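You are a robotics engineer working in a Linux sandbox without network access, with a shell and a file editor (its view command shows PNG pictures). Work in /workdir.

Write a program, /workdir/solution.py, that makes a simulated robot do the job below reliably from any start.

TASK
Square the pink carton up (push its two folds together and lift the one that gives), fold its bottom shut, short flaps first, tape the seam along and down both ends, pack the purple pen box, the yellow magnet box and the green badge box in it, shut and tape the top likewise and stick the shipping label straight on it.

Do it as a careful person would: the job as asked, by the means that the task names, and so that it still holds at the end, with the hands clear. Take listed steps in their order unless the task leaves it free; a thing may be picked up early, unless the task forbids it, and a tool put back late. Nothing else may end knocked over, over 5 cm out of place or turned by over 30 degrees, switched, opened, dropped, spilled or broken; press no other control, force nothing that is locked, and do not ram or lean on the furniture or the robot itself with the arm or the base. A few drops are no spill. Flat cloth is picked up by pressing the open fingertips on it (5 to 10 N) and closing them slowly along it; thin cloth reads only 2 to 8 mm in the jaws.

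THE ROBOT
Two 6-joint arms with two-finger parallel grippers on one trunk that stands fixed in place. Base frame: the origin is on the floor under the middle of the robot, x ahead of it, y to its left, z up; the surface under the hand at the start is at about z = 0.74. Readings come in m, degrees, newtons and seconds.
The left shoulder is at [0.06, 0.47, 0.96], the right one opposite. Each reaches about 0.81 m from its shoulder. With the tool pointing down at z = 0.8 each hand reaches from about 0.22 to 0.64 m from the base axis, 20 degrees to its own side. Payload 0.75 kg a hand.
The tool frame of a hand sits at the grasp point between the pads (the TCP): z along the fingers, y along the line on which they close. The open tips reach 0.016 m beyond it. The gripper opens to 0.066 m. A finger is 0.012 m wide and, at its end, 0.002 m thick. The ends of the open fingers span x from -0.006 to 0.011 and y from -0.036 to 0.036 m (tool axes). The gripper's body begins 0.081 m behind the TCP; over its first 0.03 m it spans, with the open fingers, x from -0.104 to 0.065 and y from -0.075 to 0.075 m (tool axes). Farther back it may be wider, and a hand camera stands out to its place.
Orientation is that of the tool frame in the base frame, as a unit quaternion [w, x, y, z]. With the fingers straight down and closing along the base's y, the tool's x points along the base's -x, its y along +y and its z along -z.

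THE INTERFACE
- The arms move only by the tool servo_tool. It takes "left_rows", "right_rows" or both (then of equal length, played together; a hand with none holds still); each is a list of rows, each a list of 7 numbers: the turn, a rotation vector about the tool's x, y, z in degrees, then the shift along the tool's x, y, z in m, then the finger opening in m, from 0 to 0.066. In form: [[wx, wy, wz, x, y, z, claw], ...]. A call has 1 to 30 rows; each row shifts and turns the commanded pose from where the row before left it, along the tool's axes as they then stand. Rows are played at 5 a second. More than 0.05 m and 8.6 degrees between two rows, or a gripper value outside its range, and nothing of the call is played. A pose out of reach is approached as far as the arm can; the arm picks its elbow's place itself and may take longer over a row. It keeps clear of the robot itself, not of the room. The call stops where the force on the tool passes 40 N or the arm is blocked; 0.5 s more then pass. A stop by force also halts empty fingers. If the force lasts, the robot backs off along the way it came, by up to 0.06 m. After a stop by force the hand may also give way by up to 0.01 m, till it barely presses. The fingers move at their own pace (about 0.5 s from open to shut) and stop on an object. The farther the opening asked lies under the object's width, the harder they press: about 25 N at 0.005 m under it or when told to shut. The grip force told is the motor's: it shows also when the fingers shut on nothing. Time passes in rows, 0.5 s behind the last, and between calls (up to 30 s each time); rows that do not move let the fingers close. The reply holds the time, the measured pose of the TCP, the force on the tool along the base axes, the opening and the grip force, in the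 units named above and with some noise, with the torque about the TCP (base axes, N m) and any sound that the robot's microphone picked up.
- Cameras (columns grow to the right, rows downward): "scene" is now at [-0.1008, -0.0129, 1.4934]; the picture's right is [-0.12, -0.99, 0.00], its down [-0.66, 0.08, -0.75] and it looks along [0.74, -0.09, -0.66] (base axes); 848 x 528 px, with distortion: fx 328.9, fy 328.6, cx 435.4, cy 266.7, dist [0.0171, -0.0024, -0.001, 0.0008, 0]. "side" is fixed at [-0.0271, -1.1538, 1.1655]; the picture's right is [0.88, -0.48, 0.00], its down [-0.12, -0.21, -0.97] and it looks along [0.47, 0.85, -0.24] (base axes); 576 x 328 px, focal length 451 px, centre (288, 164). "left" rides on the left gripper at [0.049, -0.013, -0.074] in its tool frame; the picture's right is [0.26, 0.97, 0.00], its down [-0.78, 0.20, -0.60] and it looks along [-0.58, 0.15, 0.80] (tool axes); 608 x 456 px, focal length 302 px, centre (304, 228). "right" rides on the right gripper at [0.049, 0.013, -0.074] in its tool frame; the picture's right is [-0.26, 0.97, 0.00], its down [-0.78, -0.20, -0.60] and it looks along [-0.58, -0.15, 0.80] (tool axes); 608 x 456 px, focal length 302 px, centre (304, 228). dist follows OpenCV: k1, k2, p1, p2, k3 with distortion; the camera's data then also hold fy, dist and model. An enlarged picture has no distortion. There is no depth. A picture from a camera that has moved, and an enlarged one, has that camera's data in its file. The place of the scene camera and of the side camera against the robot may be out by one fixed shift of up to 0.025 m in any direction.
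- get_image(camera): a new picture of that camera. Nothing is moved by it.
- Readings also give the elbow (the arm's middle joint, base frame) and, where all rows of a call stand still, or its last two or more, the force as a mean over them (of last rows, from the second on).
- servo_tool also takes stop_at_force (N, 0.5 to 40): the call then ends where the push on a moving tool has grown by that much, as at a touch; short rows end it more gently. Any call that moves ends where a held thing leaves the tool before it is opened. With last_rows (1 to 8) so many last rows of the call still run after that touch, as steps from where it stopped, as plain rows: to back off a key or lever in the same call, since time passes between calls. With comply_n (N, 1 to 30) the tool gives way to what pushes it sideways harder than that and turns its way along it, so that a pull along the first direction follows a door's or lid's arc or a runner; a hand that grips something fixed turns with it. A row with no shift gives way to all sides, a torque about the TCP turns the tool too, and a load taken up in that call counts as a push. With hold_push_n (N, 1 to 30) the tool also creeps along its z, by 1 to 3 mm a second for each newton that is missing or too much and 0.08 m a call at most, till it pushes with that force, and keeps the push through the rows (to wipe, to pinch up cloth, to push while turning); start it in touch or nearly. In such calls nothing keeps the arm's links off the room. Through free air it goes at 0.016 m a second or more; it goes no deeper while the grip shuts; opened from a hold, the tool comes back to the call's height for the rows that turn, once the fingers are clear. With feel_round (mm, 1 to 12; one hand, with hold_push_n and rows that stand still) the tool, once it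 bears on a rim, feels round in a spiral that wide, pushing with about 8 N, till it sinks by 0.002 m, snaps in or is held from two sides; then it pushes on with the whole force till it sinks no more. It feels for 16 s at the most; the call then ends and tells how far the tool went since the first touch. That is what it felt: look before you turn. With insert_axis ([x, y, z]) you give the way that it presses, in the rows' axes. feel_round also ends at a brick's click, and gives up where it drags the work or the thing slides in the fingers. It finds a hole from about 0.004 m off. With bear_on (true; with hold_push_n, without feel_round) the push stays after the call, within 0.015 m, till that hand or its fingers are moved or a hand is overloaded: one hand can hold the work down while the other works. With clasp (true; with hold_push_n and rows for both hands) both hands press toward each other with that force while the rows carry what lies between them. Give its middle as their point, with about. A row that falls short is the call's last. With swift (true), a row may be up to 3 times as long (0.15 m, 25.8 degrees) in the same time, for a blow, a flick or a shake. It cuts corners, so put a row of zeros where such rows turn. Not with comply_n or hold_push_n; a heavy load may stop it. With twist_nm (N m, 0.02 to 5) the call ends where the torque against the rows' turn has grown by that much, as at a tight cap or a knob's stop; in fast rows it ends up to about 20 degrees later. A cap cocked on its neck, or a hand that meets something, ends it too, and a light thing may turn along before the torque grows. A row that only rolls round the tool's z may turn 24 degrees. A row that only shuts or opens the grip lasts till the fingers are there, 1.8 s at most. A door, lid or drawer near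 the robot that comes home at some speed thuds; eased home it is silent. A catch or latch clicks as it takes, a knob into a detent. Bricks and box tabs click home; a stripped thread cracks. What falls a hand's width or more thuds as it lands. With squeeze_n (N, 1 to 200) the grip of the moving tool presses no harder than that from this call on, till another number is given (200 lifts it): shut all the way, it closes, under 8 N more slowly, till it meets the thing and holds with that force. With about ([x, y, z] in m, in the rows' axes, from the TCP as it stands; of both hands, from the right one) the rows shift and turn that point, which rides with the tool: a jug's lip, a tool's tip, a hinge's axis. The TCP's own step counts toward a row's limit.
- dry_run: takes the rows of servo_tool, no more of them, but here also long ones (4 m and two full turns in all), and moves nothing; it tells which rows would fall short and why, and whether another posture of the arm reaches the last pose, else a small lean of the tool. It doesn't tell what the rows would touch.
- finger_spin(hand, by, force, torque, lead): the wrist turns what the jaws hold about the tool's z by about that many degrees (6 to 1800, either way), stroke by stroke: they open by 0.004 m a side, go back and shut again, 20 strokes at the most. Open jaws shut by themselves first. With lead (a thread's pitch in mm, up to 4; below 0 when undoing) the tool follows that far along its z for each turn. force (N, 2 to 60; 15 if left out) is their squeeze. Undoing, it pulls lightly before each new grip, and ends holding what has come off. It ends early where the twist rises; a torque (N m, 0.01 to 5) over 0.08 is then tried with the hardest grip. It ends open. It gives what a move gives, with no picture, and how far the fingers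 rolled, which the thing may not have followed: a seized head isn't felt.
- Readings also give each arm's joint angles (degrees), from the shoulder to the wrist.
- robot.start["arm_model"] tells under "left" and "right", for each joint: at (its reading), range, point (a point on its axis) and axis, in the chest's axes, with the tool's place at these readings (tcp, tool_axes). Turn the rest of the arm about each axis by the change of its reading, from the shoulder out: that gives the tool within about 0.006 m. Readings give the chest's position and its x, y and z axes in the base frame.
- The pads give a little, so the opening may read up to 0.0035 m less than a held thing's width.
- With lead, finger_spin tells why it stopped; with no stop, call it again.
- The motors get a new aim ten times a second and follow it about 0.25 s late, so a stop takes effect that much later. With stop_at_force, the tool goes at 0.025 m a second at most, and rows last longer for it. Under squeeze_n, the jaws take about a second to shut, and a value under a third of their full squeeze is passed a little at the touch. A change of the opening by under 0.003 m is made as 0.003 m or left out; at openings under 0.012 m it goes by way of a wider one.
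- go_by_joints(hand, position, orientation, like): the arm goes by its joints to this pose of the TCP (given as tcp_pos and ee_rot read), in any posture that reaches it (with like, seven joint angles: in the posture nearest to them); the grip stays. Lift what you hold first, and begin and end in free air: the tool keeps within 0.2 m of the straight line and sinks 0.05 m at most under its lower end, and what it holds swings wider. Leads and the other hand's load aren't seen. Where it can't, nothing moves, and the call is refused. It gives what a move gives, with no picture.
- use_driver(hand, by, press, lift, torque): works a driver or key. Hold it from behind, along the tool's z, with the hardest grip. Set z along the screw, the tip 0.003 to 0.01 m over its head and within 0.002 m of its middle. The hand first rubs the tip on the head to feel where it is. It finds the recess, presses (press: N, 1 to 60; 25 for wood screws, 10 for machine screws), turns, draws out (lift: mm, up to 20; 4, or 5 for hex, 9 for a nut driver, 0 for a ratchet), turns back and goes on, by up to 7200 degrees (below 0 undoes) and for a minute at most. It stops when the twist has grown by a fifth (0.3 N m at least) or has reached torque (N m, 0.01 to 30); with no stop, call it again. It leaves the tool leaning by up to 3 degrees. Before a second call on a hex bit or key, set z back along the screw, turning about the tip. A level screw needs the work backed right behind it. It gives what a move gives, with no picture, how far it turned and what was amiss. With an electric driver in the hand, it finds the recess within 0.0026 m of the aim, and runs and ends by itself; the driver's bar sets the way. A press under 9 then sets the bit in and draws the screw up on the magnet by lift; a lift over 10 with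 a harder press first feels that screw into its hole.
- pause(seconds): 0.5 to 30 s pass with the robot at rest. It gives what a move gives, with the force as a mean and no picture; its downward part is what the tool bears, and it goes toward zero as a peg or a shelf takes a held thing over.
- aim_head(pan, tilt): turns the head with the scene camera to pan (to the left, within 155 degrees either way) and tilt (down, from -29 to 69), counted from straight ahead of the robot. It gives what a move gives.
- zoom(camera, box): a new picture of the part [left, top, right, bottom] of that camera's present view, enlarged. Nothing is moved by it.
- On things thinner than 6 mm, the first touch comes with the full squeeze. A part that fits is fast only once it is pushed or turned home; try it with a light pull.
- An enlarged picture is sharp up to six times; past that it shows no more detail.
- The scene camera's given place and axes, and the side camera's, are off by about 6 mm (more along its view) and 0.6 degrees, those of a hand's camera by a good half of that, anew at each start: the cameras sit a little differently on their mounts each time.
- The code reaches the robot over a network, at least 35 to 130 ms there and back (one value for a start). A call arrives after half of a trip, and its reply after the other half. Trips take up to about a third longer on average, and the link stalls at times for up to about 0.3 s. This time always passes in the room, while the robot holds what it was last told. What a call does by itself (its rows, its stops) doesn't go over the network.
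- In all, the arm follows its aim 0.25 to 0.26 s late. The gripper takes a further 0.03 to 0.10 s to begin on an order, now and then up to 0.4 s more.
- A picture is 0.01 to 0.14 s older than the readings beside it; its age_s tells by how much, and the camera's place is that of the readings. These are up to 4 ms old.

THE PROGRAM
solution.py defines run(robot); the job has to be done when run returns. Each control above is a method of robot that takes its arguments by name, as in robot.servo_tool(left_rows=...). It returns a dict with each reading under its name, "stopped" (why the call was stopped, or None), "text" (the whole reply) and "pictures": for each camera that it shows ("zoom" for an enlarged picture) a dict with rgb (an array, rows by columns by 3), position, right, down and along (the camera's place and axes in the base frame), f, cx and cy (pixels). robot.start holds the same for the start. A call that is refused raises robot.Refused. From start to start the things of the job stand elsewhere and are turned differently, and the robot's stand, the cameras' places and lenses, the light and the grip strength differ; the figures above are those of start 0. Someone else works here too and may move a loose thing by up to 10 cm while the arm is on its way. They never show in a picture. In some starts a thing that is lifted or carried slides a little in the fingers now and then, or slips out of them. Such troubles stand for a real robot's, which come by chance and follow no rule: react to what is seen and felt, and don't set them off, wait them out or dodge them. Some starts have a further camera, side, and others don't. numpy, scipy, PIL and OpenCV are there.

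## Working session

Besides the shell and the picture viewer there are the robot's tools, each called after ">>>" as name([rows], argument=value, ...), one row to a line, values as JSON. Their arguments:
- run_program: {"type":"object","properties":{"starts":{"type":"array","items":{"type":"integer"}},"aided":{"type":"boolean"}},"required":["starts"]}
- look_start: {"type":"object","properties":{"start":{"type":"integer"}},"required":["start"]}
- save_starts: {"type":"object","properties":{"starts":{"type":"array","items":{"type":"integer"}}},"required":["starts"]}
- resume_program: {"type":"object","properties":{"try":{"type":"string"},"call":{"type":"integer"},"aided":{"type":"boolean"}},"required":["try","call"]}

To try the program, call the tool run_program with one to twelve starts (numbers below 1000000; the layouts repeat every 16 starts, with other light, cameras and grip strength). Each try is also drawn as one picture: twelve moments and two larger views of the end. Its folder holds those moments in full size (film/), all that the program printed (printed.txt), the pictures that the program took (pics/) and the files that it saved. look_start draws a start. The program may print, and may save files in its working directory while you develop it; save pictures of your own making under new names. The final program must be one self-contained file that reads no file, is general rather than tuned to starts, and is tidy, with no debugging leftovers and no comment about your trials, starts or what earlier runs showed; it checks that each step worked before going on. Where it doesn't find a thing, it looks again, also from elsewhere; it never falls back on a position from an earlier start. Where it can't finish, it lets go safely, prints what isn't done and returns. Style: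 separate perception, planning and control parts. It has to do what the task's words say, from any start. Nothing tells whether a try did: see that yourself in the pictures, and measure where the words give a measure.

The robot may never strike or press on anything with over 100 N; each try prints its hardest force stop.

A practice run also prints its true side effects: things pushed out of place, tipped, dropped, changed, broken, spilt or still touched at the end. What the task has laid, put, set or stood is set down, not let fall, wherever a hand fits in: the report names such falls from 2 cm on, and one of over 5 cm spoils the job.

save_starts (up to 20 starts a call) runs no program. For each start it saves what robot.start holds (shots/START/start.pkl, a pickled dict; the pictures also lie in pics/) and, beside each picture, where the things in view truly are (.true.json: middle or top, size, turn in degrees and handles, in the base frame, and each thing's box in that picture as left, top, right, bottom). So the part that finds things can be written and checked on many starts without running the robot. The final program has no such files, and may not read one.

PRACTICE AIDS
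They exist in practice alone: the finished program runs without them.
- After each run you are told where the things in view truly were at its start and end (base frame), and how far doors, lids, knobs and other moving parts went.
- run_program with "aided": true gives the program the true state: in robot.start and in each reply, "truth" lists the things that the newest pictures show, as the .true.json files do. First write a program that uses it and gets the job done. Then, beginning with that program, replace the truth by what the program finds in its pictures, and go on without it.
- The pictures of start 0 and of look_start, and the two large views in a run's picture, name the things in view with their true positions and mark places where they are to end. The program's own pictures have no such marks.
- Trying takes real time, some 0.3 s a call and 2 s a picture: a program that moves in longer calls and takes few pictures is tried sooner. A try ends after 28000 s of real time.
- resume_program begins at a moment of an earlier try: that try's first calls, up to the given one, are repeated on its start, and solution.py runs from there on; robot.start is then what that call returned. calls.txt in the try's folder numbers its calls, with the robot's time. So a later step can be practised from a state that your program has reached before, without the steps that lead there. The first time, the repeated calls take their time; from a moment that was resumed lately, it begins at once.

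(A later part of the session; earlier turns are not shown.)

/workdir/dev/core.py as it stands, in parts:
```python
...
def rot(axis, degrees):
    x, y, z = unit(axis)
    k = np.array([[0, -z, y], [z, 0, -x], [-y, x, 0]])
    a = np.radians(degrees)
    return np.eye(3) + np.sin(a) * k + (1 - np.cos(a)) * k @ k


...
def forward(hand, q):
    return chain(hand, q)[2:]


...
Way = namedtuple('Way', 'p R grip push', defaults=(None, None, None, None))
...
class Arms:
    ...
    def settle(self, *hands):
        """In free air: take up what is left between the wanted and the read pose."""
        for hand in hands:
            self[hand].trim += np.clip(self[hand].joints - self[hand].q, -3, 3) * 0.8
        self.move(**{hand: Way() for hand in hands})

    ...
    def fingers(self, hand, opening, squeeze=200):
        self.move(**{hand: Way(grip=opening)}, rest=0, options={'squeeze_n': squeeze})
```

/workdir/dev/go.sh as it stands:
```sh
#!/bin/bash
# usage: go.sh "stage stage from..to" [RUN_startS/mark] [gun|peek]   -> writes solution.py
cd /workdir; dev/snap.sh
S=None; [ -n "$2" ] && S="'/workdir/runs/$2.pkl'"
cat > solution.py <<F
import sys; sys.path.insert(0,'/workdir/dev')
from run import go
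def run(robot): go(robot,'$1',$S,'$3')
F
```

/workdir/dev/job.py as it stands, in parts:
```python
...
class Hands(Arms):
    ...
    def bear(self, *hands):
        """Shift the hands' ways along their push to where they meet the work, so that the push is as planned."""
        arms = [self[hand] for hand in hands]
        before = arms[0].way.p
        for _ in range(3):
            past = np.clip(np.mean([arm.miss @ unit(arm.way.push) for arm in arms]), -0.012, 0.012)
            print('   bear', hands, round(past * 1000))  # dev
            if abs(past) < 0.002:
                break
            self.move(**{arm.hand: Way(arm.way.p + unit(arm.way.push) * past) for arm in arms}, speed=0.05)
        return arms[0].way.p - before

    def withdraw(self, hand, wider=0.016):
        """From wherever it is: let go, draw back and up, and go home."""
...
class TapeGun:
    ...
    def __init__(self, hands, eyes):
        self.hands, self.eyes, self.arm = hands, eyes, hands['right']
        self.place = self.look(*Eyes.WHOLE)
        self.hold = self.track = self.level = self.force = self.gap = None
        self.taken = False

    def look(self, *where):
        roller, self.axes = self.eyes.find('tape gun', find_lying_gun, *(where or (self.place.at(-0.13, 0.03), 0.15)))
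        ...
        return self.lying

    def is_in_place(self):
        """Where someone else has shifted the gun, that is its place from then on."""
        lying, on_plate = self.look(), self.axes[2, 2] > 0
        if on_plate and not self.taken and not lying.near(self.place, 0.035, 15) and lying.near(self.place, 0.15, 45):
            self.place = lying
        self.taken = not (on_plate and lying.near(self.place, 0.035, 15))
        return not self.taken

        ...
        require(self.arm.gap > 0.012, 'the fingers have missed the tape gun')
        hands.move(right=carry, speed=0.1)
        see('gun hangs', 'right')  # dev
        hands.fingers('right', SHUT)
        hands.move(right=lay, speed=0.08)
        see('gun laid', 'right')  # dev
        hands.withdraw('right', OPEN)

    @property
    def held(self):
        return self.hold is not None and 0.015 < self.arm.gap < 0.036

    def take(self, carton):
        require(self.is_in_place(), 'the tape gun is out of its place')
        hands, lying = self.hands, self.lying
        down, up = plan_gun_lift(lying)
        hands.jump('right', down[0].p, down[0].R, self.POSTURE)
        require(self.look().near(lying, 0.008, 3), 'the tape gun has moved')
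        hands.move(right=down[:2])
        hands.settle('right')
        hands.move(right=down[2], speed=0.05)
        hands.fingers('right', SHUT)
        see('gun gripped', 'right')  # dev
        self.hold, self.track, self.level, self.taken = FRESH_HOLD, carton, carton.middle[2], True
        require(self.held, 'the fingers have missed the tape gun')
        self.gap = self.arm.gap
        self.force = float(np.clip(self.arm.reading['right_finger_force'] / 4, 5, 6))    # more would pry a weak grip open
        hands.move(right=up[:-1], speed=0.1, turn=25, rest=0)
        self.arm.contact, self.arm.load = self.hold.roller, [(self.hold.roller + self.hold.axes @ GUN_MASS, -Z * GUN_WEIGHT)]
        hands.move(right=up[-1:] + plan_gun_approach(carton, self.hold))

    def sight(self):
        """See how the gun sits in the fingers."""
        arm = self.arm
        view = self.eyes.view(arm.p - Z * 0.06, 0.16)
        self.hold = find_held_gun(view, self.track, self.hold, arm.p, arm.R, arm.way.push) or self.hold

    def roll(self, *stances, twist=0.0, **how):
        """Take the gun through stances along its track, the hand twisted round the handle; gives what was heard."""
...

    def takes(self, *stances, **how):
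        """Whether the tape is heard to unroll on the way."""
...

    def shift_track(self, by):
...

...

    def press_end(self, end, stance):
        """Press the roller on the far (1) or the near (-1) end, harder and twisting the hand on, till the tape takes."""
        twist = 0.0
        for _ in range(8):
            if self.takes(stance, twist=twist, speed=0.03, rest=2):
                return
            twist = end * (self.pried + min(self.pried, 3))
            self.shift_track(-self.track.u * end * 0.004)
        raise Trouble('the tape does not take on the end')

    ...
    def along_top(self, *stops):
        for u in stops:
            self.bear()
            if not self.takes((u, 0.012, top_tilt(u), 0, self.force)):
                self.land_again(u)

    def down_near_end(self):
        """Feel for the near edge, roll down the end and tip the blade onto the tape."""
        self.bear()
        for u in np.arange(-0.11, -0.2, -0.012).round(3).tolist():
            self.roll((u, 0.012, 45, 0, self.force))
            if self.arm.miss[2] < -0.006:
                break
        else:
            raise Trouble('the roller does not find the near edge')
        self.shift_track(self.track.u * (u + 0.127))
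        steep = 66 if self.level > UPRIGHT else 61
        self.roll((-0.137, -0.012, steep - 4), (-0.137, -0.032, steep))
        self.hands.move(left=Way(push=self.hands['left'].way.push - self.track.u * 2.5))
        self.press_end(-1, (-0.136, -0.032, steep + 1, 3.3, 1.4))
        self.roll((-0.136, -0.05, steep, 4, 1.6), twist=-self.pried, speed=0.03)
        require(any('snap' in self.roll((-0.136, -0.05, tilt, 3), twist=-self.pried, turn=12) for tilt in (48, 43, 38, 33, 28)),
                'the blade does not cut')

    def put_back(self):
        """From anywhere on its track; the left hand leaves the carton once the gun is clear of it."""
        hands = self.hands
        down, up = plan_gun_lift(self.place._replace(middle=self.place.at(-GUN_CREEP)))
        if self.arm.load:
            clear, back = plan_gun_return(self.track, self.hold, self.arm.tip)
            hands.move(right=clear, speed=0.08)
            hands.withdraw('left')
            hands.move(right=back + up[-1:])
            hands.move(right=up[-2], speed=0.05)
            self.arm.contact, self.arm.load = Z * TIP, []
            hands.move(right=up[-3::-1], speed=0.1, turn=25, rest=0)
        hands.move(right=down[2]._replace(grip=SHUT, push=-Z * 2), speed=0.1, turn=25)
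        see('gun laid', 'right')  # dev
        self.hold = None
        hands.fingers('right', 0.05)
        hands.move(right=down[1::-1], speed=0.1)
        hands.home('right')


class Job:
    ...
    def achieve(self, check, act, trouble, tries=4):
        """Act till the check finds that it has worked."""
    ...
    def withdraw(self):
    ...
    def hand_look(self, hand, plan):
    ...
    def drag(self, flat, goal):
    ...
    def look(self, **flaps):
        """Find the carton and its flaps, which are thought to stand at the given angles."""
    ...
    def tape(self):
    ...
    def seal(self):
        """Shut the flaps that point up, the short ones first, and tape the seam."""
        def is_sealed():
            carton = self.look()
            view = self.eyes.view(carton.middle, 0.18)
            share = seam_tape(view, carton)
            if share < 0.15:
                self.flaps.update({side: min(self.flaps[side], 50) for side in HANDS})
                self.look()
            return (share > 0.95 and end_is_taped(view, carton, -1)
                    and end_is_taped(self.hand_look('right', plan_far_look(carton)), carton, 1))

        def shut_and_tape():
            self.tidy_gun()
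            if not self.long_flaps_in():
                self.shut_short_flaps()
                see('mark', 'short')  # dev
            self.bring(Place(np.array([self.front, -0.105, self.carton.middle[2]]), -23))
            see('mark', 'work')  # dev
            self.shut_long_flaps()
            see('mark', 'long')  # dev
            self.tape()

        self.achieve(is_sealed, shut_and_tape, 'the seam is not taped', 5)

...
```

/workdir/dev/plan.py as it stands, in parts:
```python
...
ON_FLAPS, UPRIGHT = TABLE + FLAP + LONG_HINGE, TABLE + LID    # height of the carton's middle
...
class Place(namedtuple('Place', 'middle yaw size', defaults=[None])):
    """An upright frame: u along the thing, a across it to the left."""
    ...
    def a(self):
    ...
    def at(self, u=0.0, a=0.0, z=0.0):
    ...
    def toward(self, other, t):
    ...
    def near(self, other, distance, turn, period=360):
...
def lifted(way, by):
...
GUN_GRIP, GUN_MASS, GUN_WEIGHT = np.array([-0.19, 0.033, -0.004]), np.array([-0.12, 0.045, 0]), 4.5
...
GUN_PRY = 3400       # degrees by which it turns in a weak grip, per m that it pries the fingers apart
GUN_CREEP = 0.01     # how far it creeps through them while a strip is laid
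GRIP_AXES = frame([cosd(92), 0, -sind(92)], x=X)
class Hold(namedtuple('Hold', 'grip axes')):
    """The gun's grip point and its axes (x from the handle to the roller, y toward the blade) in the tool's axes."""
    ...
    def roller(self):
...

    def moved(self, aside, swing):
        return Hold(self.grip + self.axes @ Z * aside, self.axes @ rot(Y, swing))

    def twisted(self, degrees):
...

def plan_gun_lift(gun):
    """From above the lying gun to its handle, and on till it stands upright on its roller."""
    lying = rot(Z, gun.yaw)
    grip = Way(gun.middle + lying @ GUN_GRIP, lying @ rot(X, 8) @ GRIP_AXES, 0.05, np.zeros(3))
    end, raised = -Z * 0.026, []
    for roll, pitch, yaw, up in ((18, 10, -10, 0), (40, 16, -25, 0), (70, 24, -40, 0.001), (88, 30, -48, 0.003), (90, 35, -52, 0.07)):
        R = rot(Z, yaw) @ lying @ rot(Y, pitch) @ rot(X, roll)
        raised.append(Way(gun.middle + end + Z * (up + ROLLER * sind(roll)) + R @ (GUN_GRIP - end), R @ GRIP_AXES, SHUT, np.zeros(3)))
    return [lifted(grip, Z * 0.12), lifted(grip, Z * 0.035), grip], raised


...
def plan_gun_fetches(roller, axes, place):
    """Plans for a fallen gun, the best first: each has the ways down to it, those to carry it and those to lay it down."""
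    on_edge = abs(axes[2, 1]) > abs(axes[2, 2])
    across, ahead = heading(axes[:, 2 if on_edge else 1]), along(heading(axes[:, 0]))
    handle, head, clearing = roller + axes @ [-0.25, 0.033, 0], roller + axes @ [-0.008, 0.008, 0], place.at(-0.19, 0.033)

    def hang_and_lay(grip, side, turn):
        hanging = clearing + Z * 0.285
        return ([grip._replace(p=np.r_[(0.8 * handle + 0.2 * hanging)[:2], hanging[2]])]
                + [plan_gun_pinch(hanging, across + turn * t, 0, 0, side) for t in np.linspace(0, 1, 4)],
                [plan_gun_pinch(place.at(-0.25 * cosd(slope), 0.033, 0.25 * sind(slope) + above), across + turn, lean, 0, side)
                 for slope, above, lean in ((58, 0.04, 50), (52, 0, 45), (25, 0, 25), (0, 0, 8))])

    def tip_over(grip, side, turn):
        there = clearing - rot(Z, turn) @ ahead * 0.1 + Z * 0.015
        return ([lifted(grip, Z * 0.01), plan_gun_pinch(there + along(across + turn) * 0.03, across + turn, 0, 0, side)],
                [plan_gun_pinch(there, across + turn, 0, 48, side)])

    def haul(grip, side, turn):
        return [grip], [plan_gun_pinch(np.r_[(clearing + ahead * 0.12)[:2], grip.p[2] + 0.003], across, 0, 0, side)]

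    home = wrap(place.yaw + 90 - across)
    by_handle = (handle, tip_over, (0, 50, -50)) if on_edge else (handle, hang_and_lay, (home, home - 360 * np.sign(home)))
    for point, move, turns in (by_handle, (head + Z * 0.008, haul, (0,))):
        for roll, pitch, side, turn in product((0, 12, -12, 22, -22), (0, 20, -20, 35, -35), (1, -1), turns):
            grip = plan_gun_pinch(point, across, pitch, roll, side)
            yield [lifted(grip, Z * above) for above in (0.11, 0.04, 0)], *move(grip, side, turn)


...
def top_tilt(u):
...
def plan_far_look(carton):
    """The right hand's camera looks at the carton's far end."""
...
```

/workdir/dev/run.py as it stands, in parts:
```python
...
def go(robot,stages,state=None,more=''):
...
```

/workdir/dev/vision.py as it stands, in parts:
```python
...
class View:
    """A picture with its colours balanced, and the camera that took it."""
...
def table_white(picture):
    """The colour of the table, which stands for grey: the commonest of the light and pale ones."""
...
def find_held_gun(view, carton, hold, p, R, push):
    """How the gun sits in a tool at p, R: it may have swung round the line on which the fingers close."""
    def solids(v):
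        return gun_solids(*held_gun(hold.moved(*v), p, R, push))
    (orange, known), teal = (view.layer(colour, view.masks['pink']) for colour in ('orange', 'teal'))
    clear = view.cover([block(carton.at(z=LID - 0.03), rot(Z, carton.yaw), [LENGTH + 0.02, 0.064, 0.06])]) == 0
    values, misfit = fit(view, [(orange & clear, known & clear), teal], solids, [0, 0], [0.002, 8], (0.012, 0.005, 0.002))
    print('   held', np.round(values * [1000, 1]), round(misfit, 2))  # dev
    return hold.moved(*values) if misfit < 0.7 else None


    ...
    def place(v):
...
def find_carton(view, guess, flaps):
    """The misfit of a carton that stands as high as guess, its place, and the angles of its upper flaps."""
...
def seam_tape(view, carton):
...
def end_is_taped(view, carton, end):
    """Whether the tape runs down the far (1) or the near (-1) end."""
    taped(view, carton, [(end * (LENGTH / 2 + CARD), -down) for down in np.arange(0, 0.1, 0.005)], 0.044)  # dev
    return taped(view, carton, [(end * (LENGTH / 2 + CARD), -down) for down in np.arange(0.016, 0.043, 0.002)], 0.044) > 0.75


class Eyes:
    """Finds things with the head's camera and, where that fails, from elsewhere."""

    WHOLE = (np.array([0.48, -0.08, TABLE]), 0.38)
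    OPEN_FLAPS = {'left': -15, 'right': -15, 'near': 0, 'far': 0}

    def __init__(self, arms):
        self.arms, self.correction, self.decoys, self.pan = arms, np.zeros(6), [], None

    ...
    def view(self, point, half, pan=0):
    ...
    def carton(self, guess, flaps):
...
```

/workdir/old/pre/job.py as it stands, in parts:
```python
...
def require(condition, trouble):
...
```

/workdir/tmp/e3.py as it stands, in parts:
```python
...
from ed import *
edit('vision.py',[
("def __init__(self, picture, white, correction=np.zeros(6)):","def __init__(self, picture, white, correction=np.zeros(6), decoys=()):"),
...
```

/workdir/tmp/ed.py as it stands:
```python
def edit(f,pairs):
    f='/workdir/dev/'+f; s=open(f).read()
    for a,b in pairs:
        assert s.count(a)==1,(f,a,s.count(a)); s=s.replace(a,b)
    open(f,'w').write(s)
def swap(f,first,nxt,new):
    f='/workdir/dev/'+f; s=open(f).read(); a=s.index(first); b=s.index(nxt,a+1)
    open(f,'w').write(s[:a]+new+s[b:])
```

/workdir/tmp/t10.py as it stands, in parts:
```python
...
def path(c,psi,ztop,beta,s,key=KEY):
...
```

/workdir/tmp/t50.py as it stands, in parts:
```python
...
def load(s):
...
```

```bash
cd /workdir; dev/snap.sh; python3 - <<'E'
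import sys; sys.path.insert(0,'tmp')
from ed import *
edit('plan.py',[("""    def moved(self, aside, swing):
        return Hold(self.grip + self.axes @ Z * aside, self.axes @ rot(Y, swing))
""","""    @property
    def slid(self):
        \"\"\"How far the handle has slid out through the fingers.\"\"\"
        return self.grip @ self.axes @ X

    def moved(self, aside, swing, out):
        return Hold(self.grip + self.axes @ rot(Y, swing) @ [out, 0, aside], self.axes @ rot(Y, swing))
"""),
("""def plan_gun_lift(gun):
    \"\"\"From above the lying gun to its handle, and on till it stands upright on its roller.\"\"\"
    lying = rot(Z, gun.yaw)
    grip = Way(gun.middle + lying @ GUN_GRIP,""","""def plan_gun_lift(gun, slid=0.0):
    \"\"\"From above the lying gun to its handle, and on till it stands upright on its roller.\"\"\"
    lying, held_at = rot(Z, gun.yaw), GUN_GRIP - X * slid
    grip = Way(gun.middle + lying @ held_at,"""),
("R @ (GUN_GRIP - end)","R @ (held_at - end)"),
("GUN_CREEP = 0.01     # how far it creeps through them while a strip is laid","GUN_CREEP = 0.01     # how far it creeps out through them as it is raised"),
("""    def haul(grip, side, turn):
""","""    def drag(grip, side, turn):
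        ends = (Place(roller, across - 90), Place(place.middle, across - 90 + turn))
        stations = [ends[0].toward(ends[1], t) for t in np.linspace(0, 1, 4)]
        ways = [Way(there.at(*GUN_GRIP + Z * 0.003), rot(Z, there.yaw - ends[0].yaw) @ grip.R, None, np.zeros(3)) for there in stations]
        return [grip], ways + [lifted(ways[-1], -Z * 0.004)]

    def haul(grip, side, turn):
"""),
("""    by_handle = (handle, tip_over, (0, 50, -50)) if on_edge else (handle, hang_and_lay, (home, home - 360 * np.sign(home)))
    for point, move, turns in (by_handle, (head + Z * 0.008, haul, (0,))):
""","""    methods = [(handle, tip_over, (0, 50, -50)) if on_edge else (handle, hang_and_lay, (home, home - 360 * np.sign(home))),
               (head + Z * 0.008, haul, (0,))]
    if axes[2, 2] > 0.9:
        methods.insert(0, (roller + axes @ GUN_GRIP, drag, (home,)))
    for point, move, turns in methods:
"""),
('"""Plans for a fallen gun, the best first','"""Plans for a gun that is out of its place, the best first'),
])
edit('vision.py',[("""it may have swung round the line on which the fingers close.\"\"\"""","""it may have slid, and swung round the line on which the fingers close.\"\"\""""),
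("solids, [0, 0], [0.002, 8], (0.012, 0.005, 0.002))\n    print('   held', np.round(values * [1000, 1]), round(misfit, 2))  # dev\n    return hold.moved(*values) if misfit < 0.7 else None",
 "solids, [0, 0, 0.06], [0.002, 8, 0.03], (0.012, 0.005, 0.002))\n    print('   held', np.round(values * [1000, 1, 1000]), round(misfit, 2))  # dev\n    aside, swing, out = values\n    return hold.moved(aside, swing, out - GUN_CREEP if out > 0.026 else 0) if misfit < 0.7 else None"),
])
edit('job.py',[("""        if on_plate and not self.taken and not lying.near(self.place, 0.035, 15) and lying.near(self.place, 0.15, 45):
            self.place = lying
        self.taken = not (on_plate and lying.near(self.place, 0.035, 15))
""","""        if on_plate and not self.taken and not lying.near(self.place, 0.03, 45) and lying.near(self.place, 0.15, 45):
            self.place = self.place._replace(middle=lying.middle)
        self.taken = not (on_plate and lying.near(self.place, 0.03, 9))
"""),
("self.hold = self.track = self.level = self.force = self.gap = None","self.hold = self.track = self.level = self.firm = self.gap = None"),
("""        self.force = float(np.clip(self.arm.reading['right_finger_force'] / 4, 5, 6))    # more would pry a weak grip open
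""","""        self.firm = float(np.clip((self.arm.reading['right_finger_force'] - 20) / 5, 0, 1))
"""),
("""        self.hold = find_held_gun(view, self.track, self.hold, arm.p, arm.R, arm.way.push) or self.hold
""","""        self.hold = find_held_gun(view, self.track, self.hold, arm.p, arm.R, arm.way.push) or self.hold
        require(self.hold.slid < 0.022, 'the tape gun has slid in the fingers')
"""),
("""            if not self.takes((u, 0.012, top_tilt(u), 0, self.force)):""","""            if not self.takes((u, 0.012, top_tilt(u), 0, 5 + self.firm)):"""),
("self.roll((u, 0.012, 45, 0, self.force))","self.roll((u, 0.012, 45, 0, 5 + self.firm))"),
("        self.press_end(-1, (-0.136, -0.032, steep + 1, 3.3, 1.4))\n","        require(self.press_end(-1, (-0.136, -0.032, steep + 1, 3.3, 1.4), 7), 'the tape does not take on the near end')\n"),
("plan_gun_lift(self.place._replace(middle=self.place.at(-GUN_CREEP)))","plan_gun_lift(self.place._replace(middle=self.place.at(-GUN_CREEP)), self.hold.slid)"),
("""        self.achieve(is_sealed, shut_and_tape, 'the seam is not taped', 5)""","""        self.achieve(is_sealed, shut_and_tape, 'the seam is not taped', 7)"""),
])
swap('job.py','    def press_end','        for _ in range(3):\n            taken = self.land','''    def press_end(self, end, stance, tries):
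        """Press the roller on the far (1) or the near (-1) end, each time harder and twisting the hand on; gives whether the tape takes."""
        for k in range(tries):
            self.shift_track(-self.track.u * end * 0.004 * (k > 0))
            if self.takes(stance, twist=end * (self.pried + min(self.pried, 3)) * (k > 0), speed=0.03, rest=2):
                return True
        return False

    def dab_far_end(self, z, tries):
        """The roller sinks below z as it is pressed on, and the more so in a weak grip."""
        self.sight()
        self.roll((0.156, z, -32))
        self.hands.settle('right')
        return self.takes((0.142, z, -33)) or self.press_end(1, (0.136, z, -33, -4.8, 1.5), tries)

    def up_far_end(self):
        """Begin the strip low on the far end, press it on again higher up, and take it round the edge."""
        track, low = self.track._replace(middle=self.track.at(0 if self.level > UPRIGHT else 0.005)), -0.024 - 0.01 * self.firm
        self.track = track._replace(middle=track.at(0, -0.005))
        self.roll((0.162, low, -15), speed=0.08)
        taken = self.dab_far_end(low, 2)
        self.roll((0.15, low, -30), (0.156, -0.014, -20))
        require(self.dab_far_end(-0.014, 1 if taken else 5) or taken, 'the tape does not take on the far end')
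        self.track = track
        self.takes((0.142, -0.012, -30), (0.139, 0.01, -14), (0.134, 0.03, -5), speed=0.03)
''')
edit('job.py',[("""            return (share > 0.95 and end_is_taped(view, carton, -1)
                    and end_is_taped(self.hand_look('right', plan_far_look(carton)), carton, 1))
""","""            return (share > 0.95 and end_is_taped(view, carton, -1)
                    and far_end_is_taped(self.hand_look('right', plan_far_look(carton)), carton, self.flaps))
""")])
edit('vision.py',[("""np.arange(0.016, 0.043, 0.002)], 0.044) > 0.75
""","""np.arange(0.014, 0.036, 0.002)], 0.044) > 0.75


def far_end_is_taped(view, carton, flaps):
    \"\"\"A hand's camera is less sure of its place, so the carton is found anew in its view.\"\"\"
    seen = find_carton(view, carton, flaps)
    return end_is_taped(view, seen[1] if seen and seen[1].near(carton, 0.015, 4) else carton, 1)
""")])
E
cat > tmp/f1.py <<'E'
import sys,pickle,re,glob; sys.path.insert(0,'/workdir/dev')
from job import *
import vision, time
for run in sorted(glob.glob('runs/125_start*'))[:7]:
    ms=sorted((pickle.load(open(f,'rb')) for f in glob.glob(run+'/long*.pkl')),key=lambda m:m['n'])
    for f in sorted(glob.glob(run+'/v*.pkl')):
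        d=pickle.load(open(f,'rb')); n=int(f[-7:-4]); pic=d['pic']
        if pic['position'][2]>1.2 or n<ms[0]['n']: continue
        j=[m for m in ms if m['n']<n][-1]['job']; a=j.hands['right']; p,R,q,_=d['arms']['right']
        if np.linalg.norm(p[:2]-j.carton.at(.21,-.12)[:2])>.06: continue
        p0,R0=forward('right',q-a.offset)
        placed={k:R@R0.T@pic[k] for k in ('right','down','along')}
        v=View({**pic,**placed,'position':p+R@R0.T@(pic['position']-p0)},table_white(pic))
        t=time.time(); print(run[-2:],n,np.round(j.carton.middle*1000)); far_end_is_taped(v,j.carton,j.flaps)
E
python3 tmp/f1.py | paste - - - - | cut -c1-200 | sed 's/  */ /g'
```

```text
57 279 [ 390. -112. 876.]	 carton [0.172, 0.173, 0.236, 0.174, 0.236, 0.235, 0.231] [ 393. -121.] [-25. 90. 94. 93. 85. 89.]	 tape 96dddddddd0000000000	 tape ddddddddddd
57 482 [ 394. -104. 794.]	 carton [0.209, 0.207, 0.268, 0.208, 0.265, 0.209, 0.282] [ 395. -120.] [-24. 90. 92. 92. 85. 87.]	 tape b6cccccccc0ccccccccc	 tape ccccccccccc
58 258 [ 391. -111. 876.]	 carton [0.169, 0.168, 0.227, 0.173, 0.214, 0.223, 0.22] [ 392. -110.] [-22. 90. 94. 93. 85. 85.]	 tape cccccccc000000000000	 tape ccccccccccc
58 456 [401. -94. 794.]	 carton [0.211, 0.212, 0.252, 0.213, 0.233, 0.21, 0.277] [ 398. -101.] [-18. 90. 89. 91. 85. 88.]	 tape abbbbbbb55bbbbbbbbbb	 tape bbbbbbbbbbb
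59 280 [ 393. -105. 876.]	 carton [0.165, 0.164, 0.194, 0.209, 0.193, 0.214, 0.21] [394. -97.] [-27. 91. 92. 91. 85. 86.]	 tape ddccccc2000000000000	 tape cccccccccca
59 354 [ 394. -101. 876.]	 carton [0.163, 0.173, 0.196, 0.198, 0.179, 0.195, 0.195] [394. -98.] [-25. 90. 96. 91. 85. 83.]	 tape ccccccc0000000000000	 tape cccccccccc6
59 428 [ 393. -101. 876.]	 carton [0.165, 0.174, 0.187, 0.21, 0.188, 0.208, 0.209] [394. -97.] [-25. 90. 93. 91. 85. 83.]	 tape ddddddd0000000000000	 tape dddddddddda
59 501 [ 393. -100. 876.]	 carton [0.165, 0.162, 0.182, 0.202, 0.185, 0.202, 0.201] [395. -95.] [-26. 91. 97. 92. 85. 85.]	 tape ddddddd7000000000000	 tape ddddddddddc
59 575 [ 393. -100. 876.]	 carton [0.163, 0.163, 0.188, 0.21, 0.192, 0.209, 0.206] [394. -95.] [-26. 91. 94. 90. 85. 83.]	 tape ddddddd7000000000000	 tape ddddddddddc
60 276 [ 422. -113. 876.]	 carton [0.165, 0.165, 0.165, 0.181, 0.241, 0.181, 0.234] [ 427. -114.] [-19. 89. 94. 94. 85. 87.]	 tape b7cccccccc0000000000	 tape ccccccccccc
60 480 [ 422. -107. 794.]	 carton [0.207, 0.207, 0.319, 0.206, 0.242, 0.237, 0.265] [ 418. -114.] [-22. 90. 93. 91. 85. 85.]	 tape 6bbb800000bbbbbbbbbb	 tape bbb80000000
60 556 [ 427. -100. 794.]	 carton [0.209, 0.211, 0.253, 0.211, 0.249, 0.209, 0.276] [ 423. -109.] [-22. 90. 93. 91. 85. 83.]	 tape 6bbbbbbb80bbbbbbbbbb	 tape bbbbbbbbbbb
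61 276 [ 391. -118. 876.]	 carton [0.164, 0.163, 0.254, 0.164, 0.252, 0.24, 0.24] [ 394. -126.] [-24. 89. 93. 93. 85. 88.]	 tape 97dddddddc0000000000	 tape ddddddddddd
61 477 [ 393. -109. 794.]	 carton [0.197, 0.197, 0.258, 0.197, 0.262, 0.196, 0.287] [ 394. -125.] [-22. 90. 95. 91. 85. 84.]	 tape a6bbbbbbbb0bbbbbbbbb	 tape bbbbbbbbbbb
62 311 [ 389. -110. 876.]	 carton [0.166, 0.164, 0.214, 0.177, 0.19, 0.216, 0.206] [ 390. -107.] [-24. 91. 92. 92. 85. 85.]	 tape cccccccc000000000000	 tape ccccccccccc
62 512 [ 399. -103. 794.]	 carton [0.204, 0.207, 0.228, 0.205, 0.229, 0.324, 0.278] [ 395. -105.] [-19. 90. 97. 90. 85. 87.]	 tape bbbbcbcc0ccccccccccc	 tape bbbcbbccccc
63 275 [ 392. -111. 876.]	 carton [0.198, 0.198, 0.271, 0.203, 0.273, 0.25, 0.274] [ 398. -136.] [-20. 87. 95. 93. 85. 87.]	 tape aa7cddddddd700000000	 tape acddddddddd
63 477 [ 393. -105. 794.]	 carton [0.224, 0.221, 0.382, 0.223, 0.346, 0.222, 0.326] [ 394. -137.] [-27. 90. 93. 91. 85. 88.]	 tape 9ab6bbbbbbb90bbbbbbb	 tape 6cbbbbbbbbb
```

```bash
cd /workdir; python3 - <<'E'
import sys; sys.path.insert(0,'tmp')
from ed import *
swap('vision.py','def far_end_is_taped','class Eyes','')
edit('job.py',[("far_end_is_taped(self.hand_look('right', plan_far_look(carton)), carton, self.flaps))","end_is_taped(self.hand_look('right', plan_far_look(carton)), carton, 1))")])
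E
cat > tmp/mk_exp.sh <<'E'
#!/bin/bash
# usage: mk_exp.sh RUN_startS/mark
cat > /workdir/solution.py <<F
import sys; sys.path.insert(0,'/workdir/dev')
from run import *
def exp(j):
    j.tape(); j.withdraw(); c=j.look(); v=j.eyes.view(c.middle,0.18)
    print('SEAM',seam_tape(v,c),end_is_taped(v,c,-1),end_is_taped(j.hand_look('right',plan_far_look(c)),c,1))
def run(robot): go(robot,[exp],'/workdir/runs/$1.pkl','gun')
F
E
chmod +x tmp/mk_exp.sh; grep -h "MARK long" runs/123_start54/log.txt runs/125_start60/log.txt runs/125_start64/log.txt runs/123_start43/log.txt; dev/go.sh "survey..seal" "" gun
```

```text
MARK long call 208 t 329
MARK long2 call 435 t 732
MARK long call 222 t 357
MARK long2 call 426 t 766
MARK long3 call 501 t 926
MARK long call 224 t 369
MARK long2 call 309 t 528
MARK long3 call 344 t 595
MARK long4 call 372 t 645
MARK long5 call 400 t 696
MARK long call 217 t 356
MARK long2 call 452 t 786
```

>>> run_program(starts=[54,60,64], aided=true)

```text
start 54: the program ran to its end; ended at 744 s after 489 calls; force stops 0; side effects: none; picture: runs/126_start54/film.png
truly, at the start (base frame, m): pink carton middle [0.434, -0.126, 0.742], turned -59.0 degrees; purple pen box middle [0.445, 0.174, 0.755], turned -1.0 degrees; pink carton inside top [0.396, -0.148, 0.828], turned -59.0 degrees; yellow magnet box middle [0.475, 0.267, 0.756], turned -1.0 degrees; green badge box middle [0.362, 0.057, 0.758], turned -71.0 degrees; shipping label middle [0.613, 0.137, 0.815], turned -75.0 degrees; pink carton left bottom flap middle [0.339, -0.141, 0.749], turned to 0.0 degrees (shut 90.0, open 0.0); pink carton front bottom flap middle [0.353, -0.174, 0.742], turned to 0.0 degrees (shut 90.0, open 0.0); pink carton left wall middle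 [0.416, -0.095, 0.749], turned to 2.0 degrees (shut 90.0, open 0.0); pink carton back bottom flap middle [0.44, -0.319, 0.752], turned to 0.0 degrees (shut 90.0, open 0.0); pink carton left top flap middle [0.493, -0.049, 0.749], turned to 0.0 degrees (shut 90.0, open 0.0); pink carton front top flap middle [0.514, -0.077, 0.742], turned to 0.0 degrees (shut 90.0, open 0.0); pink carton back wall middle [0.521, -0.271, 0.752], turned to 178.0 degrees (shut 90.0, open 0.0); pink carton right bottom flap middle [0.462, -0.348, 0.745], turned to -0.0 degrees (shut 90.0, open 0.0); label feeder middle [0.638, 0.144, 0.777], turned -75.0 degrees; pink carton back top flap middle [0.601, -0.223, 0.752], turned to 0.0 degrees (shut 90.0, open 0.0)
truly, at the end (base frame, m): pink carton middle [0.348, -0.196, 0.876], turned -21.0 degrees; purple pen box middle [0.49, 0.375, 0.755], turned -15.0 degrees; pink carton inside top [0.38, -0.115, 0.921], turned -21.0 degrees; yellow magnet box middle [0.475, 0.267, 0.756], turned -1.0 degrees; green badge box middle [0.374, 0.323, 0.758], turned -14.0 degrees; shipping label middle [0.613, 0.137, 0.815], turned -75.0 degrees; pink carton front bottom flap middle [0.364, -0.155, 0.927], turned to 90.3 degrees (shut 90.0, open 0.0); teal tape gun middle [0.498, -0.516, 0.769], turned 9.0 degrees; pink carton right bottom flap middle [0.457, -0.143, 0.919], turned to 96.2 degrees (shut 90.0, open 0.0); pink carton front top flap middle [0.349, -0.195, 0.783], turned to 1.2 degrees (shut 90.0, open 0.0); pink carton right wall middle [0.496, -0.16, 0.876], turned to 87.8 degrees (shut 90.0, open 0.0); pink carton left bottom flap middle [0.309, -0.089, 0.921], turned to 92.9 degrees (shut 90.0, open 0.0); pink carton back bottom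 flap middle [0.401, -0.076, 0.927], turned to 90.4 degrees (shut 90.0, open 0.0)
truly, parts that move: pink carton left bottom flap turns from 90 (shut) to 0 (open) degrees: 0 at the start, 0 to 152.6 on the way, 92.9 at the end; pink carton front bottom flap turns from 90 (shut) to 0 (open) degrees: 0 at the start, -39.2 to 90.4 on the way, 90.3 at the end; pink carton left wall turns from 90 (shut) to 0 (open) degrees: 2 at the start, 2 to 135 on the way, 87.8 at the end; pink carton back bottom flap turns from 90 (shut) to 0 (open) degrees: 0 at the start, -39.3 to 90.4 on the way, 90.4 at the end; pink carton left top flap turns from 90 (shut) to 0 (open) degrees: 0 at the start, 0 to 0 on the way, 0 at the end; pink carton front top flap turns from 90 (shut) to 0 (open) degrees: 0 at the start, -6.9 to 1.8 on the way, 1.2 at the end; pink carton back wall turns from 90 (shut) to 0 (open) degrees: 178 at the start, 45 to 178 on the way, 92.2 at the end; pink carton right bottom flap turns from 90 (shut) to 0 (open) degrees: -0 at the start, -0 to 157.7 on the way, 96.2 at the end
Setback: the tape does not take on the near end
Setback: the tape has torn
MARK seal call 489 t 744

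start 60: the program ran to its end; ended at 484 s after 308 calls; force stops 0; side effects: none; picture: runs/126_start60/film.png
truly, at the start (base frame, m): pink carton middle [0.475, -0.061, 0.742], turned -91.0 degrees; purple pen box middle [0.539, 0.237, 0.755], turned -154.0 degrees; pink carton inside top [0.43, -0.06, 0.828], turned -91.0 degrees; yellow magnet box middle [0.369, 0.138, 0.756], turned -79.0 degrees; green badge box middle [0.468, 0.104, 0.758], turned -173.0 degrees; shipping label middle [0.707, 0.169, 0.815], turned -59.0 degrees; pink carton back bottom flap middle [0.377, -0.229, 0.752], turned to 0.0 degrees (shut 90.0, open 0.0); pink carton front bottom flap middle [0.381, -0.059, 0.742], turned to 0.0 degrees (shut 90.0, open 0.0); pink carton left bottom flap middle [0.386, -0.024, 0.749], turned to 0.0 degrees (shut 90.0, open 0.0); pink carton right bottom flap middle [0.38, -0.264, 0.745], turned to -0.0 degrees (shut 90.0, open 0.0); pink carton back wall middle [0.471, -0.231, 0.752], turned to 178.0 degrees (shut 90.0, open 0.0); pink carton left wall middle [0.476, -0.026, 0.749], turned to 2.0 degrees (shut 90.0, open 0.0); pink carton right wall middle [0.47, -0.266, 0.745], turned to 2.0 degrees (shut 90.0, open 0.0); pink carton back top flap middle [0.564, -0.234, 0.752], turned to 0.0 degrees (shut 90.0, open 0.0); pink carton front top flap middle [0.569, -0.064, 0.742], turned to 0.0 degrees (shut 90.0, open 0.0); pink carton left top flap middle [0.566, -0.028, 0.749], turned to 0.0 degrees (shut 90.0, open 0.0)
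truly, at the end (base frame, m): pink carton middle [0.401, -0.198, 0.876], turned -17.0 degrees; purple pen box middle [0.504, 0.269, 0.755], turned 165.0 degrees; pink carton inside top [0.426, -0.115, 0.921], turned -17.0 degrees; yellow magnet box middle [0.422, 0.396, 0.756], turned -14.0 degrees; green badge box middle [0.502, 0.346, 0.758], turned 165.0 degrees; shipping label middle [0.707, 0.169, 0.815], turned -59.0 degrees; pink carton front bottom flap middle [0.413, -0.157, 0.927], turned to 90.3 degrees (shut 90.0, open 0.0); teal tape gun middle [0.539, -0.463, 0.769], turned 11.0 degrees; pink carton left bottom flap middle [0.353, -0.095, 0.922], turned to 91.6 degrees (shut 90.0, open 0.0); pink carton right bottom flap middle [0.505, -0.138, 0.918], turned to 96.8 degrees (shut 90.0, open 0.0); pink carton front top flap middle [0.401, -0.197, 0.783], turned to 1.5 degrees (shut 90.0, open 0.0); pink carton right wall middle [0.546, -0.151, 0.876], turned to 87.8 degrees (shut 90.0, open 0.0); pink carton back bottom flap middle [0.444, -0.075, 0.927], turned to 90.4 degrees (shut 90.0, open 0.0); pink carton left wall middle [0.312, -0.081, 0.876], turned to 87.8 degrees (shut 90.0, open 0.0)
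truly, parts that move: pink carton back bottom flap turns from 90 (shut) to 0 (open) degrees: 0 at the start, -41.6 to 90.4 on the way, 90.4 at the end; pink carton front bottom flap turns from 90 (shut) to 0 (open) degrees: 0 at the start, -39.8 to 90.3 on the way, 90.3 at the end; pink carton left bottom flap turns from 90 (shut) to 0 (open) degrees: 0 at the start, 0 to 147.5 on the way, 91.6 at the end; pink carton right bottom flap turns from 90 (shut) to 0 (open) degrees: -0 at the start, -0 to 158.6 on the way, 96.8 at the end; pink carton back wall turns from 90 (shut) to 0 (open) degrees: 178 at the start, 45 to 178 on the way, 92.2 at the end; pink carton left wall turns from 90 (shut) to 0 (open) degrees: 2 at the start, 2 to 135 on the way, 87.8 at the end; pink carton right wall turns from 90 (shut) to 0 (open) degrees: 2 at the start, 2 to 135 on the way, 87.8 at the end; pink carton back top flap turns from 90 (shut) to 0 (open) degrees: 0 at the start, -0.1 to 3.7 on the way, 2.1 at the end
MARK seal call 308 t 484

start 64: the program ran to its end; ended at 537 s after 336 calls; force stops 0; side effects: none; picture: runs/126_start64/film.png
truly, at the start (base frame, m): purple pen box middle [0.449, 0.227, 0.755], turned 104.0 degrees; pink carton inside top [0.44, -0.108, 0.828], turned -94.0 degrees; yellow magnet box middle [0.347, 0.117, 0.756], turned 147.0 degrees; green badge box middle [0.484, 0.087, 0.758], turned -165.0 degrees; shipping label middle [0.653, 0.113, 0.815], turned -112.0 degrees; pink carton front bottom flap middle [0.39, -0.104, 0.742], turned to 0.0 degrees (shut 90.0, open 0.0); pink carton left bottom flap middle [0.397, -0.069, 0.749], turned to 0.0 degrees (shut 90.0, open 0.0); pink carton back bottom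 flap middle [0.379, -0.274, 0.752], turned to 0.0 degrees (shut 90.0, open 0.0); pink carton left wall middle [0.486, -0.076, 0.749], turned to 2.0 degrees (shut 90.0, open 0.0); pink carton right bottom flap middle [0.38, -0.309, 0.745], turned to -0.0 degrees (shut 90.0, open 0.0); pink carton back wall middle [0.473, -0.28, 0.752], turned to 178.0 degrees (shut 90.0, open 0.0); pink carton left top flap middle [0.576, -0.082, 0.749], turned to 0.0 degrees (shut 90.0, open 0.0); pink carton front top flap middle [0.578, -0.117, 0.742], turned to 0.0 degrees (shut 90.0, open 0.0); pink carton back top flap middle [0.566, -0.286, 0.752], turned to 0.0 degrees (shut 90.0, open 0.0); label feeder middle [0.677, 0.103, 0.777], turned -112.0 degrees
truly, at the end (base frame, m): pink carton middle [0.368, -0.203, 0.876], turned -20.0 degrees; purple pen box middle [0.47, 0.268, 0.755], turned 165.0 degrees; pink carton inside top [0.397, -0.121, 0.921], turned -20.0 degrees; yellow magnet box middle [0.472, 0.371, 0.756], turned 165.0 degrees; green badge box middle [0.397, 0.417, 0.758], turned 164.0 degrees; shipping label middle [0.653, 0.113, 0.815], turned -112.0 degrees; pink carton front bottom flap middle [0.382, -0.162, 0.927], turned to 90.3 degrees (shut 90.0, open 0.0); teal tape gun middle [0.495, -0.511, 0.769], turned 8.0 degrees; pink carton right bottom flap middle [0.475, -0.148, 0.918], turned to 96.4 degrees (shut 90.0, open 0.0); pink carton front top flap middle [0.368, -0.202, 0.783], turned to 2.1 degrees (shut 90.0, open 0.0); pink carton left bottom flap middle [0.326, -0.097, 0.922], turned to 91.4 degrees (shut 90.0, open 0.0); pink carton right wall middle [0.515, -0.164, 0.876], turned to 87.8 degrees (shut 90.0, open 0.0); pink carton back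 bottom flap middle [0.418, -0.083, 0.927], turned to 90.4 degrees (shut 90.0, open 0.0)
truly, parts that move: pink carton front bottom flap turns from 90 (shut) to 0 (open) degrees: 0 at the start, -40.5 to 90.3 on the way, 90.3 at the end; pink carton left bottom flap turns from 90 (shut) to 0 (open) degrees: 0 at the start, 0 to 145 on the way, 91.4 at the end; pink carton back bottom flap turns from 90 (shut) to 0 (open) degrees: 0 at the start, -39 to 90.4 on the way, 90.4 at the end; pink carton left wall turns from 90 (shut) to 0 (open) degrees: 2 at the start, 2 to 135 on the way, 87.8 at the end; pink carton right bottom flap turns from 90 (shut) to 0 (open) degrees: -0 at the start, -0 to 158.2 on the way, 96.4 at the end; pink carton back wall turns from 90 (shut) to 0 (open) degrees: 178 at the start, 45 to 178 on the way, 92.2 at the end; pink carton left top flap turns from 90 (shut) to 0 (open) degrees: 0 at the start, 0 to 0 on the way, 0 at the end; pink carton front top flap turns from 90 (shut) to 0 (open) degrees: 0 at the start, -0.9 to 5 on the way, 2.1 at the end
Setback: stopped in row 3 (left hand): the held thing left the tool; the commanded pose is now the measured one
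MARK seal call 336 t 537
```

```bash
cd /workdir; cat > tmp/far.sh <<'E'
#!/bin/bash
# far-end and near-end presses of runs
for r in "$@"; do echo "== $r"; grep -v "bear\|room" /workdir/runs/$r/log.txt | awk '/NOTE/{n=n" <"$2$3$4">"; next} /roll \(0.136|roll \(0.102|roll \(-0.136,-0.032|roll \(0.142/{sub(/F \[[^\]]*\]/,""); sub(/call [0-9]+/,""); gsub(/ +/," "); print $0 n} /held|Setback|tape [0-9a-f]{20}$/{print} {n=""}' | cut -c1-175; done
E
chmod +x tmp/far.sh; tmp/far.sh 126_start60 126_start64 126_start54
```

```text
== 126_start60
   held [-2. -2.  9.] 0.23
 roll (0.142,-0.034,-33.0) tw0 miss [ 1 -1 -7] track [ 0 -5 0] gap 21.7 33N true [139 -6 -38] tilt -34 roll 0 mv [ 0 -2]
 roll (0.136,-0.034,-33.0,-4.8,1.5) tw0 miss [ -1 1 -11] track [ 0 -5 0] gap 21.8 32N true [135 -2 -41] tilt -35 roll 0 mv [-8 -3] <rip>
   held [-0.  0.  8.] 0.24
 roll (0.142,-0.014,-33.0) tw0 miss [ 1 -1 -9] track [ 0 -5 0] gap 21.8 33N true [146 -7 -24] tilt -31 roll -0 mv [0 0]
 roll (0.136,-0.014,-33.0,-4.8,1.5) tw0 miss [ -3 2 -12] track [ 0 -5 0] gap 21.8 33N true [135 -2 -24] tilt -35 roll 1 mv [-9 -3] <rip>
   held [ 0.  1. 16.] 0.2
 roll (0.102,0.012,15.606,-0.5,6.0,0.0) tw0 miss [-1 1 -5] track [0 0 0] gap 21.7 33N true [105 -4 11] tilt 18 roll 1 mv [0 1] <rip>
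 roll (-0.136,-0.032,67.0,3.3,1.4) tw-0 miss [-8 4 -2] track [ 5 0 -3] gap 21.7 33N true [-136 -4 -24] tilt 70 roll -0 mv [1 2] <rip>
   tape accbbcbccbbc60000000
   tape 6ddddddddddcb0000000
== 126_start64
   STOP call 88 stopped in row 3 (left hand): the held thing left the tool; the commanded pose is now the measured one
Setback: stopped in row 3 (left hand): the held thing left the tool; the commanded pose is now the measured one
   held [-1.  2. 14.] 0.21
 roll (0.142,-0.034,-33.0) tw0 miss [ 0 -1 -7] track [ 0 -5 0] gap 21.8 29N true [136 -2 -39] tilt -34 roll -1 mv [13 0]
 roll (0.136,-0.034,-33.0,-4.8,1.5) tw0 miss [ -3 1 -10] track [ 0 -5 0] gap 22.4 32N true [135 1 -49] tilt -33 roll -1 mv [6 0] <rip>
   held [-1.  1. 14.] 0.18
 roll (0.142,-0.014,-33.0) tw0 miss [-2 0 -8] track [ 0 -5 0] gap 21.8 30N true [136 -5 -23] tilt -33 roll -0 mv [13 2]
 roll (0.136,-0.014,-33.0,-4.8,1.5) tw0 miss [ -3 2 -10] track [ 0 -5 0] gap 22.4 33N true [134 -4 -30] tilt -32 roll 1 mv [6 1] <rip>
   held [ 0.  2. 15.] 0.17
 roll (0.102,0.012,15.606,-0.5,6.0,0.0) tw0 miss [1 0 2] track [0 0 0] gap 21.8 30N true [102 -4 11] tilt 17 roll 1 mv [13 2] <rip>
 roll (-0.136,-0.032,67.0,3.3,1.4) tw-0 miss [-4 1 -4] track [-7 0 5] gap 21.8 30N true [-137 -4 -24] tilt 70 roll 0 mv [13 3] <rip>
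   tape ccccbccbcccc00000000
   tape a7cddddddccccc700000
== 126_start54
   held [1. 1. 9.] 0.23
 roll (0.142,-0.027,-33.0) tw0 miss [ 0 -1 -6] track [ 0 -5 0] gap 21.8 21N true [145 -1 -38] tilt -33 roll -1 mv [-8 -3]
 roll (0.136,-0.027,-33.0,-4.8,1.5) tw0 miss [-11 6 -11] track [ 0 -5 0] gap 23.7 20N true [138 10 -53] tilt -29 roll -1 mv [-9 -3]
 roll (0.136,-0.027,-33.0,-4.8,1.5) tw0 miss [-11 6 -9] track [-4 -5 0] gap 23.9 21N true [137 9 -54] tilt -28 roll -1 mv [-9 -3] <rip>
   held [-0.  8. 13.] 0.17
 roll (0.142,-0.014,-33.0) tw0 miss [ 0 0 -6] track [-4 -5 0] gap 21.8 21N true [139 -4 -28] tilt -33 roll -0 mv [-9 -3]
 roll (0.136,-0.014,-33.0,-4.8,1.5) tw0 miss [-11 7 -9] track [-4 -5 0] gap 24.1 21N true [137 5 -45] tilt -27 roll 1 mv [-9 -3] <rip>
   held [ 0.  7. 15.] 0.22
 roll (0.102,0.012,15.606,-0.5,6.0,0.0) tw0 miss [ 2 3 10] track [0 0 0] gap 21.8 21N true [110 0 10] tilt 17 roll 0 mv [-8 -5] <rip>
 roll (-0.136,-0.032,67.0,3.3,1.4) tw-0 miss [5 3 0] track [-18 0 5] gap 22.5 21N true [-136 5 -29] tilt 68 roll -0 mv [-9 -4]
 roll (-0.136,-0.032,67.0,3.3,1.4) tw-0 miss [ 6 2 -1] track [-14 0 5] gap 23.1 21N true [-136 1 -39] tilt 65 roll 0 mv [-9 -4]
 roll (-0.136,-0.032,67.0,3.3,1.4) tw-0 miss [ 5 1 -3] track [-10 0 5] gap 23.5 21N true [-137 -2 -46] tilt 64 roll 0 mv [-9 -4]
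 roll (-0.136,-0.032,67.0,3.3,1.4) tw-0 miss [ 4 1 -2] track [-6 0 5] gap 23.9 21N true [-136 -3 -48] tilt 62 roll 0 mv [-9 -4]
 roll (-0.136,-0.032,67.0,3.3,1.4) tw-0 miss [ 2 2 -2] track [-2 0 5] gap 24.4 21N true [-135 -1 -53] tilt 61 roll 0 mv [-9 -4]
 roll (-0.136,-0.032,67.0,3.3,1.4) tw-0 miss [ 2 1 -3] track [2 0 5] gap 25.0 21N true [-137 -1 -60] tilt 58 roll 0 mv [-9 -4]
 roll (-0.136,-0.032,67.0,3.3,1.4) tw-0 miss [ 1 2 -3] track [6 0 5] gap 25.2 21N true [-137 -2 -63] tilt 57 roll 0 mv [-9 -4]
Setback: the tape does not take on the near end
   tape 76000000000000000000
   held [ 2.  1. 10.] 0.24
 roll (0.142,-0.025,-33.0) tw0 miss [ 0 1 -5] track [ 0 -5 0] gap 21.8 20N true [143 2 -32] tilt -35 roll -2 mv [-8 -3]
 roll (0.136,-0.025,-33.0,-4.8,1.5) tw0 miss [-11 6 -10] track [ 0 -5 0] gap 23.7 22N true [136 11 -48] tilt -30 roll -1 mv [-8 -3]
 roll (0.136,-0.025,-33.0,-4.8,1.5) tw7 miss [ -8 6 -10] track [-4 -5 0] gap 25.8 20N true [137 12 -52] tilt -28 roll -2 mv [-9 -3] <rip>
   held [-0.  7. 15.] 0.18
 roll (0.142,-0.014,-33.0) tw0 miss [-1 0 -5] track [-4 -5 0] gap 21.8 19N true [137 -3 -30] tilt -33 roll -0 mv [-8 -3]
 roll (0.136,-0.014,-33.0,-4.8,1.5) tw0 miss [-14 7 -10] track [-4 -5 0] gap 24.8 21N true [136 7 -52] tilt -26 roll 0 mv [-8 -3]
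   held [ 1.  8. 18.] 0.26
 roll (0.102,0.012,15.606,-0.5,6.0,0.0) tw0 miss [ 2 4 13] track [0 0 0] gap 21.8 19N true [111 4 10] tilt 17 roll -0 mv [-8 -6] <snap,rip>
Setback: the tape has torn
   tape 76000000000000000000
   held [0. 1. 8.] 0.14
 roll (0.142,-0.026,-33.0) tw0 miss [ 1 -1 -7] track [ 0 -5 0] gap 21.8 21N true [144 -5 -33] tilt -35 roll 0 mv [-9 -3]
 roll (0.136,-0.026,-33.0,-4.8,1.5) tw0 miss [-10 6 -9] track [ 0 -5 0] gap 23.5 21N true [136 5 -45] tilt -30 roll 0 mv [-9 -3] <rip>
   held [-0.  4.  9.] 0.16
 roll (0.142,-0.014,-33.0) tw0 miss [ 0 -1 -7] track [ 0 -5 0] gap 21.8 21N true [146 -7 -26] tilt -33 roll 0 mv [-9 -3]
 roll (0.136,-0.014,-33.0,-4.8,1.5) tw0 miss [-11 6 -10] track [ 0 -5 0] gap 23.7 21N true [137 5 -40] tilt -29 roll 1 mv [-9 -3] <rip>
   held [ 0.  7. 13.] 0.21
 roll (0.102,0.012,15.606,-0.5,6.0,0.0) tw0 miss [4 1 5] track [0 0 0] gap 21.8 21N true [110 -2 11] tilt 17 roll 0 mv [-9 -5] <rip>
 roll (-0.136,-0.032,67.0,3.3,1.4) tw-0 miss [10 -1 -2] track [-19 0 2] gap 22.5 21N true [-137 2 -34] tilt 68 roll -0 mv [-9 -4]
 roll (-0.136,-0.032,67.0,3.3,1.4) tw-0 miss [ 8 0 -2] track [-15 0 2] gap 22.7 21N true [-136 -1 -37] tilt 67 roll 0 mv [-9 -4]
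 roll (-0.136,-0.032,67.0,3.3,1.4) tw-0 miss [ 9 0 -3] track [-11 0 2] gap 23.5 21N true [-135 -3 -46] tilt 65 roll 0 mv [-8 -4]
 roll (-0.136,-0.032,67.0,3.3,1.4) tw-3 miss [ 5 0 -5] track [-7 0 2] gap 24.6 22N true [-136 -5 -49] tilt 64 roll 0 mv [-8 -4] <rip>
   tape 7cccccccccccb0000000
   tape dddddddddddc00000000
```

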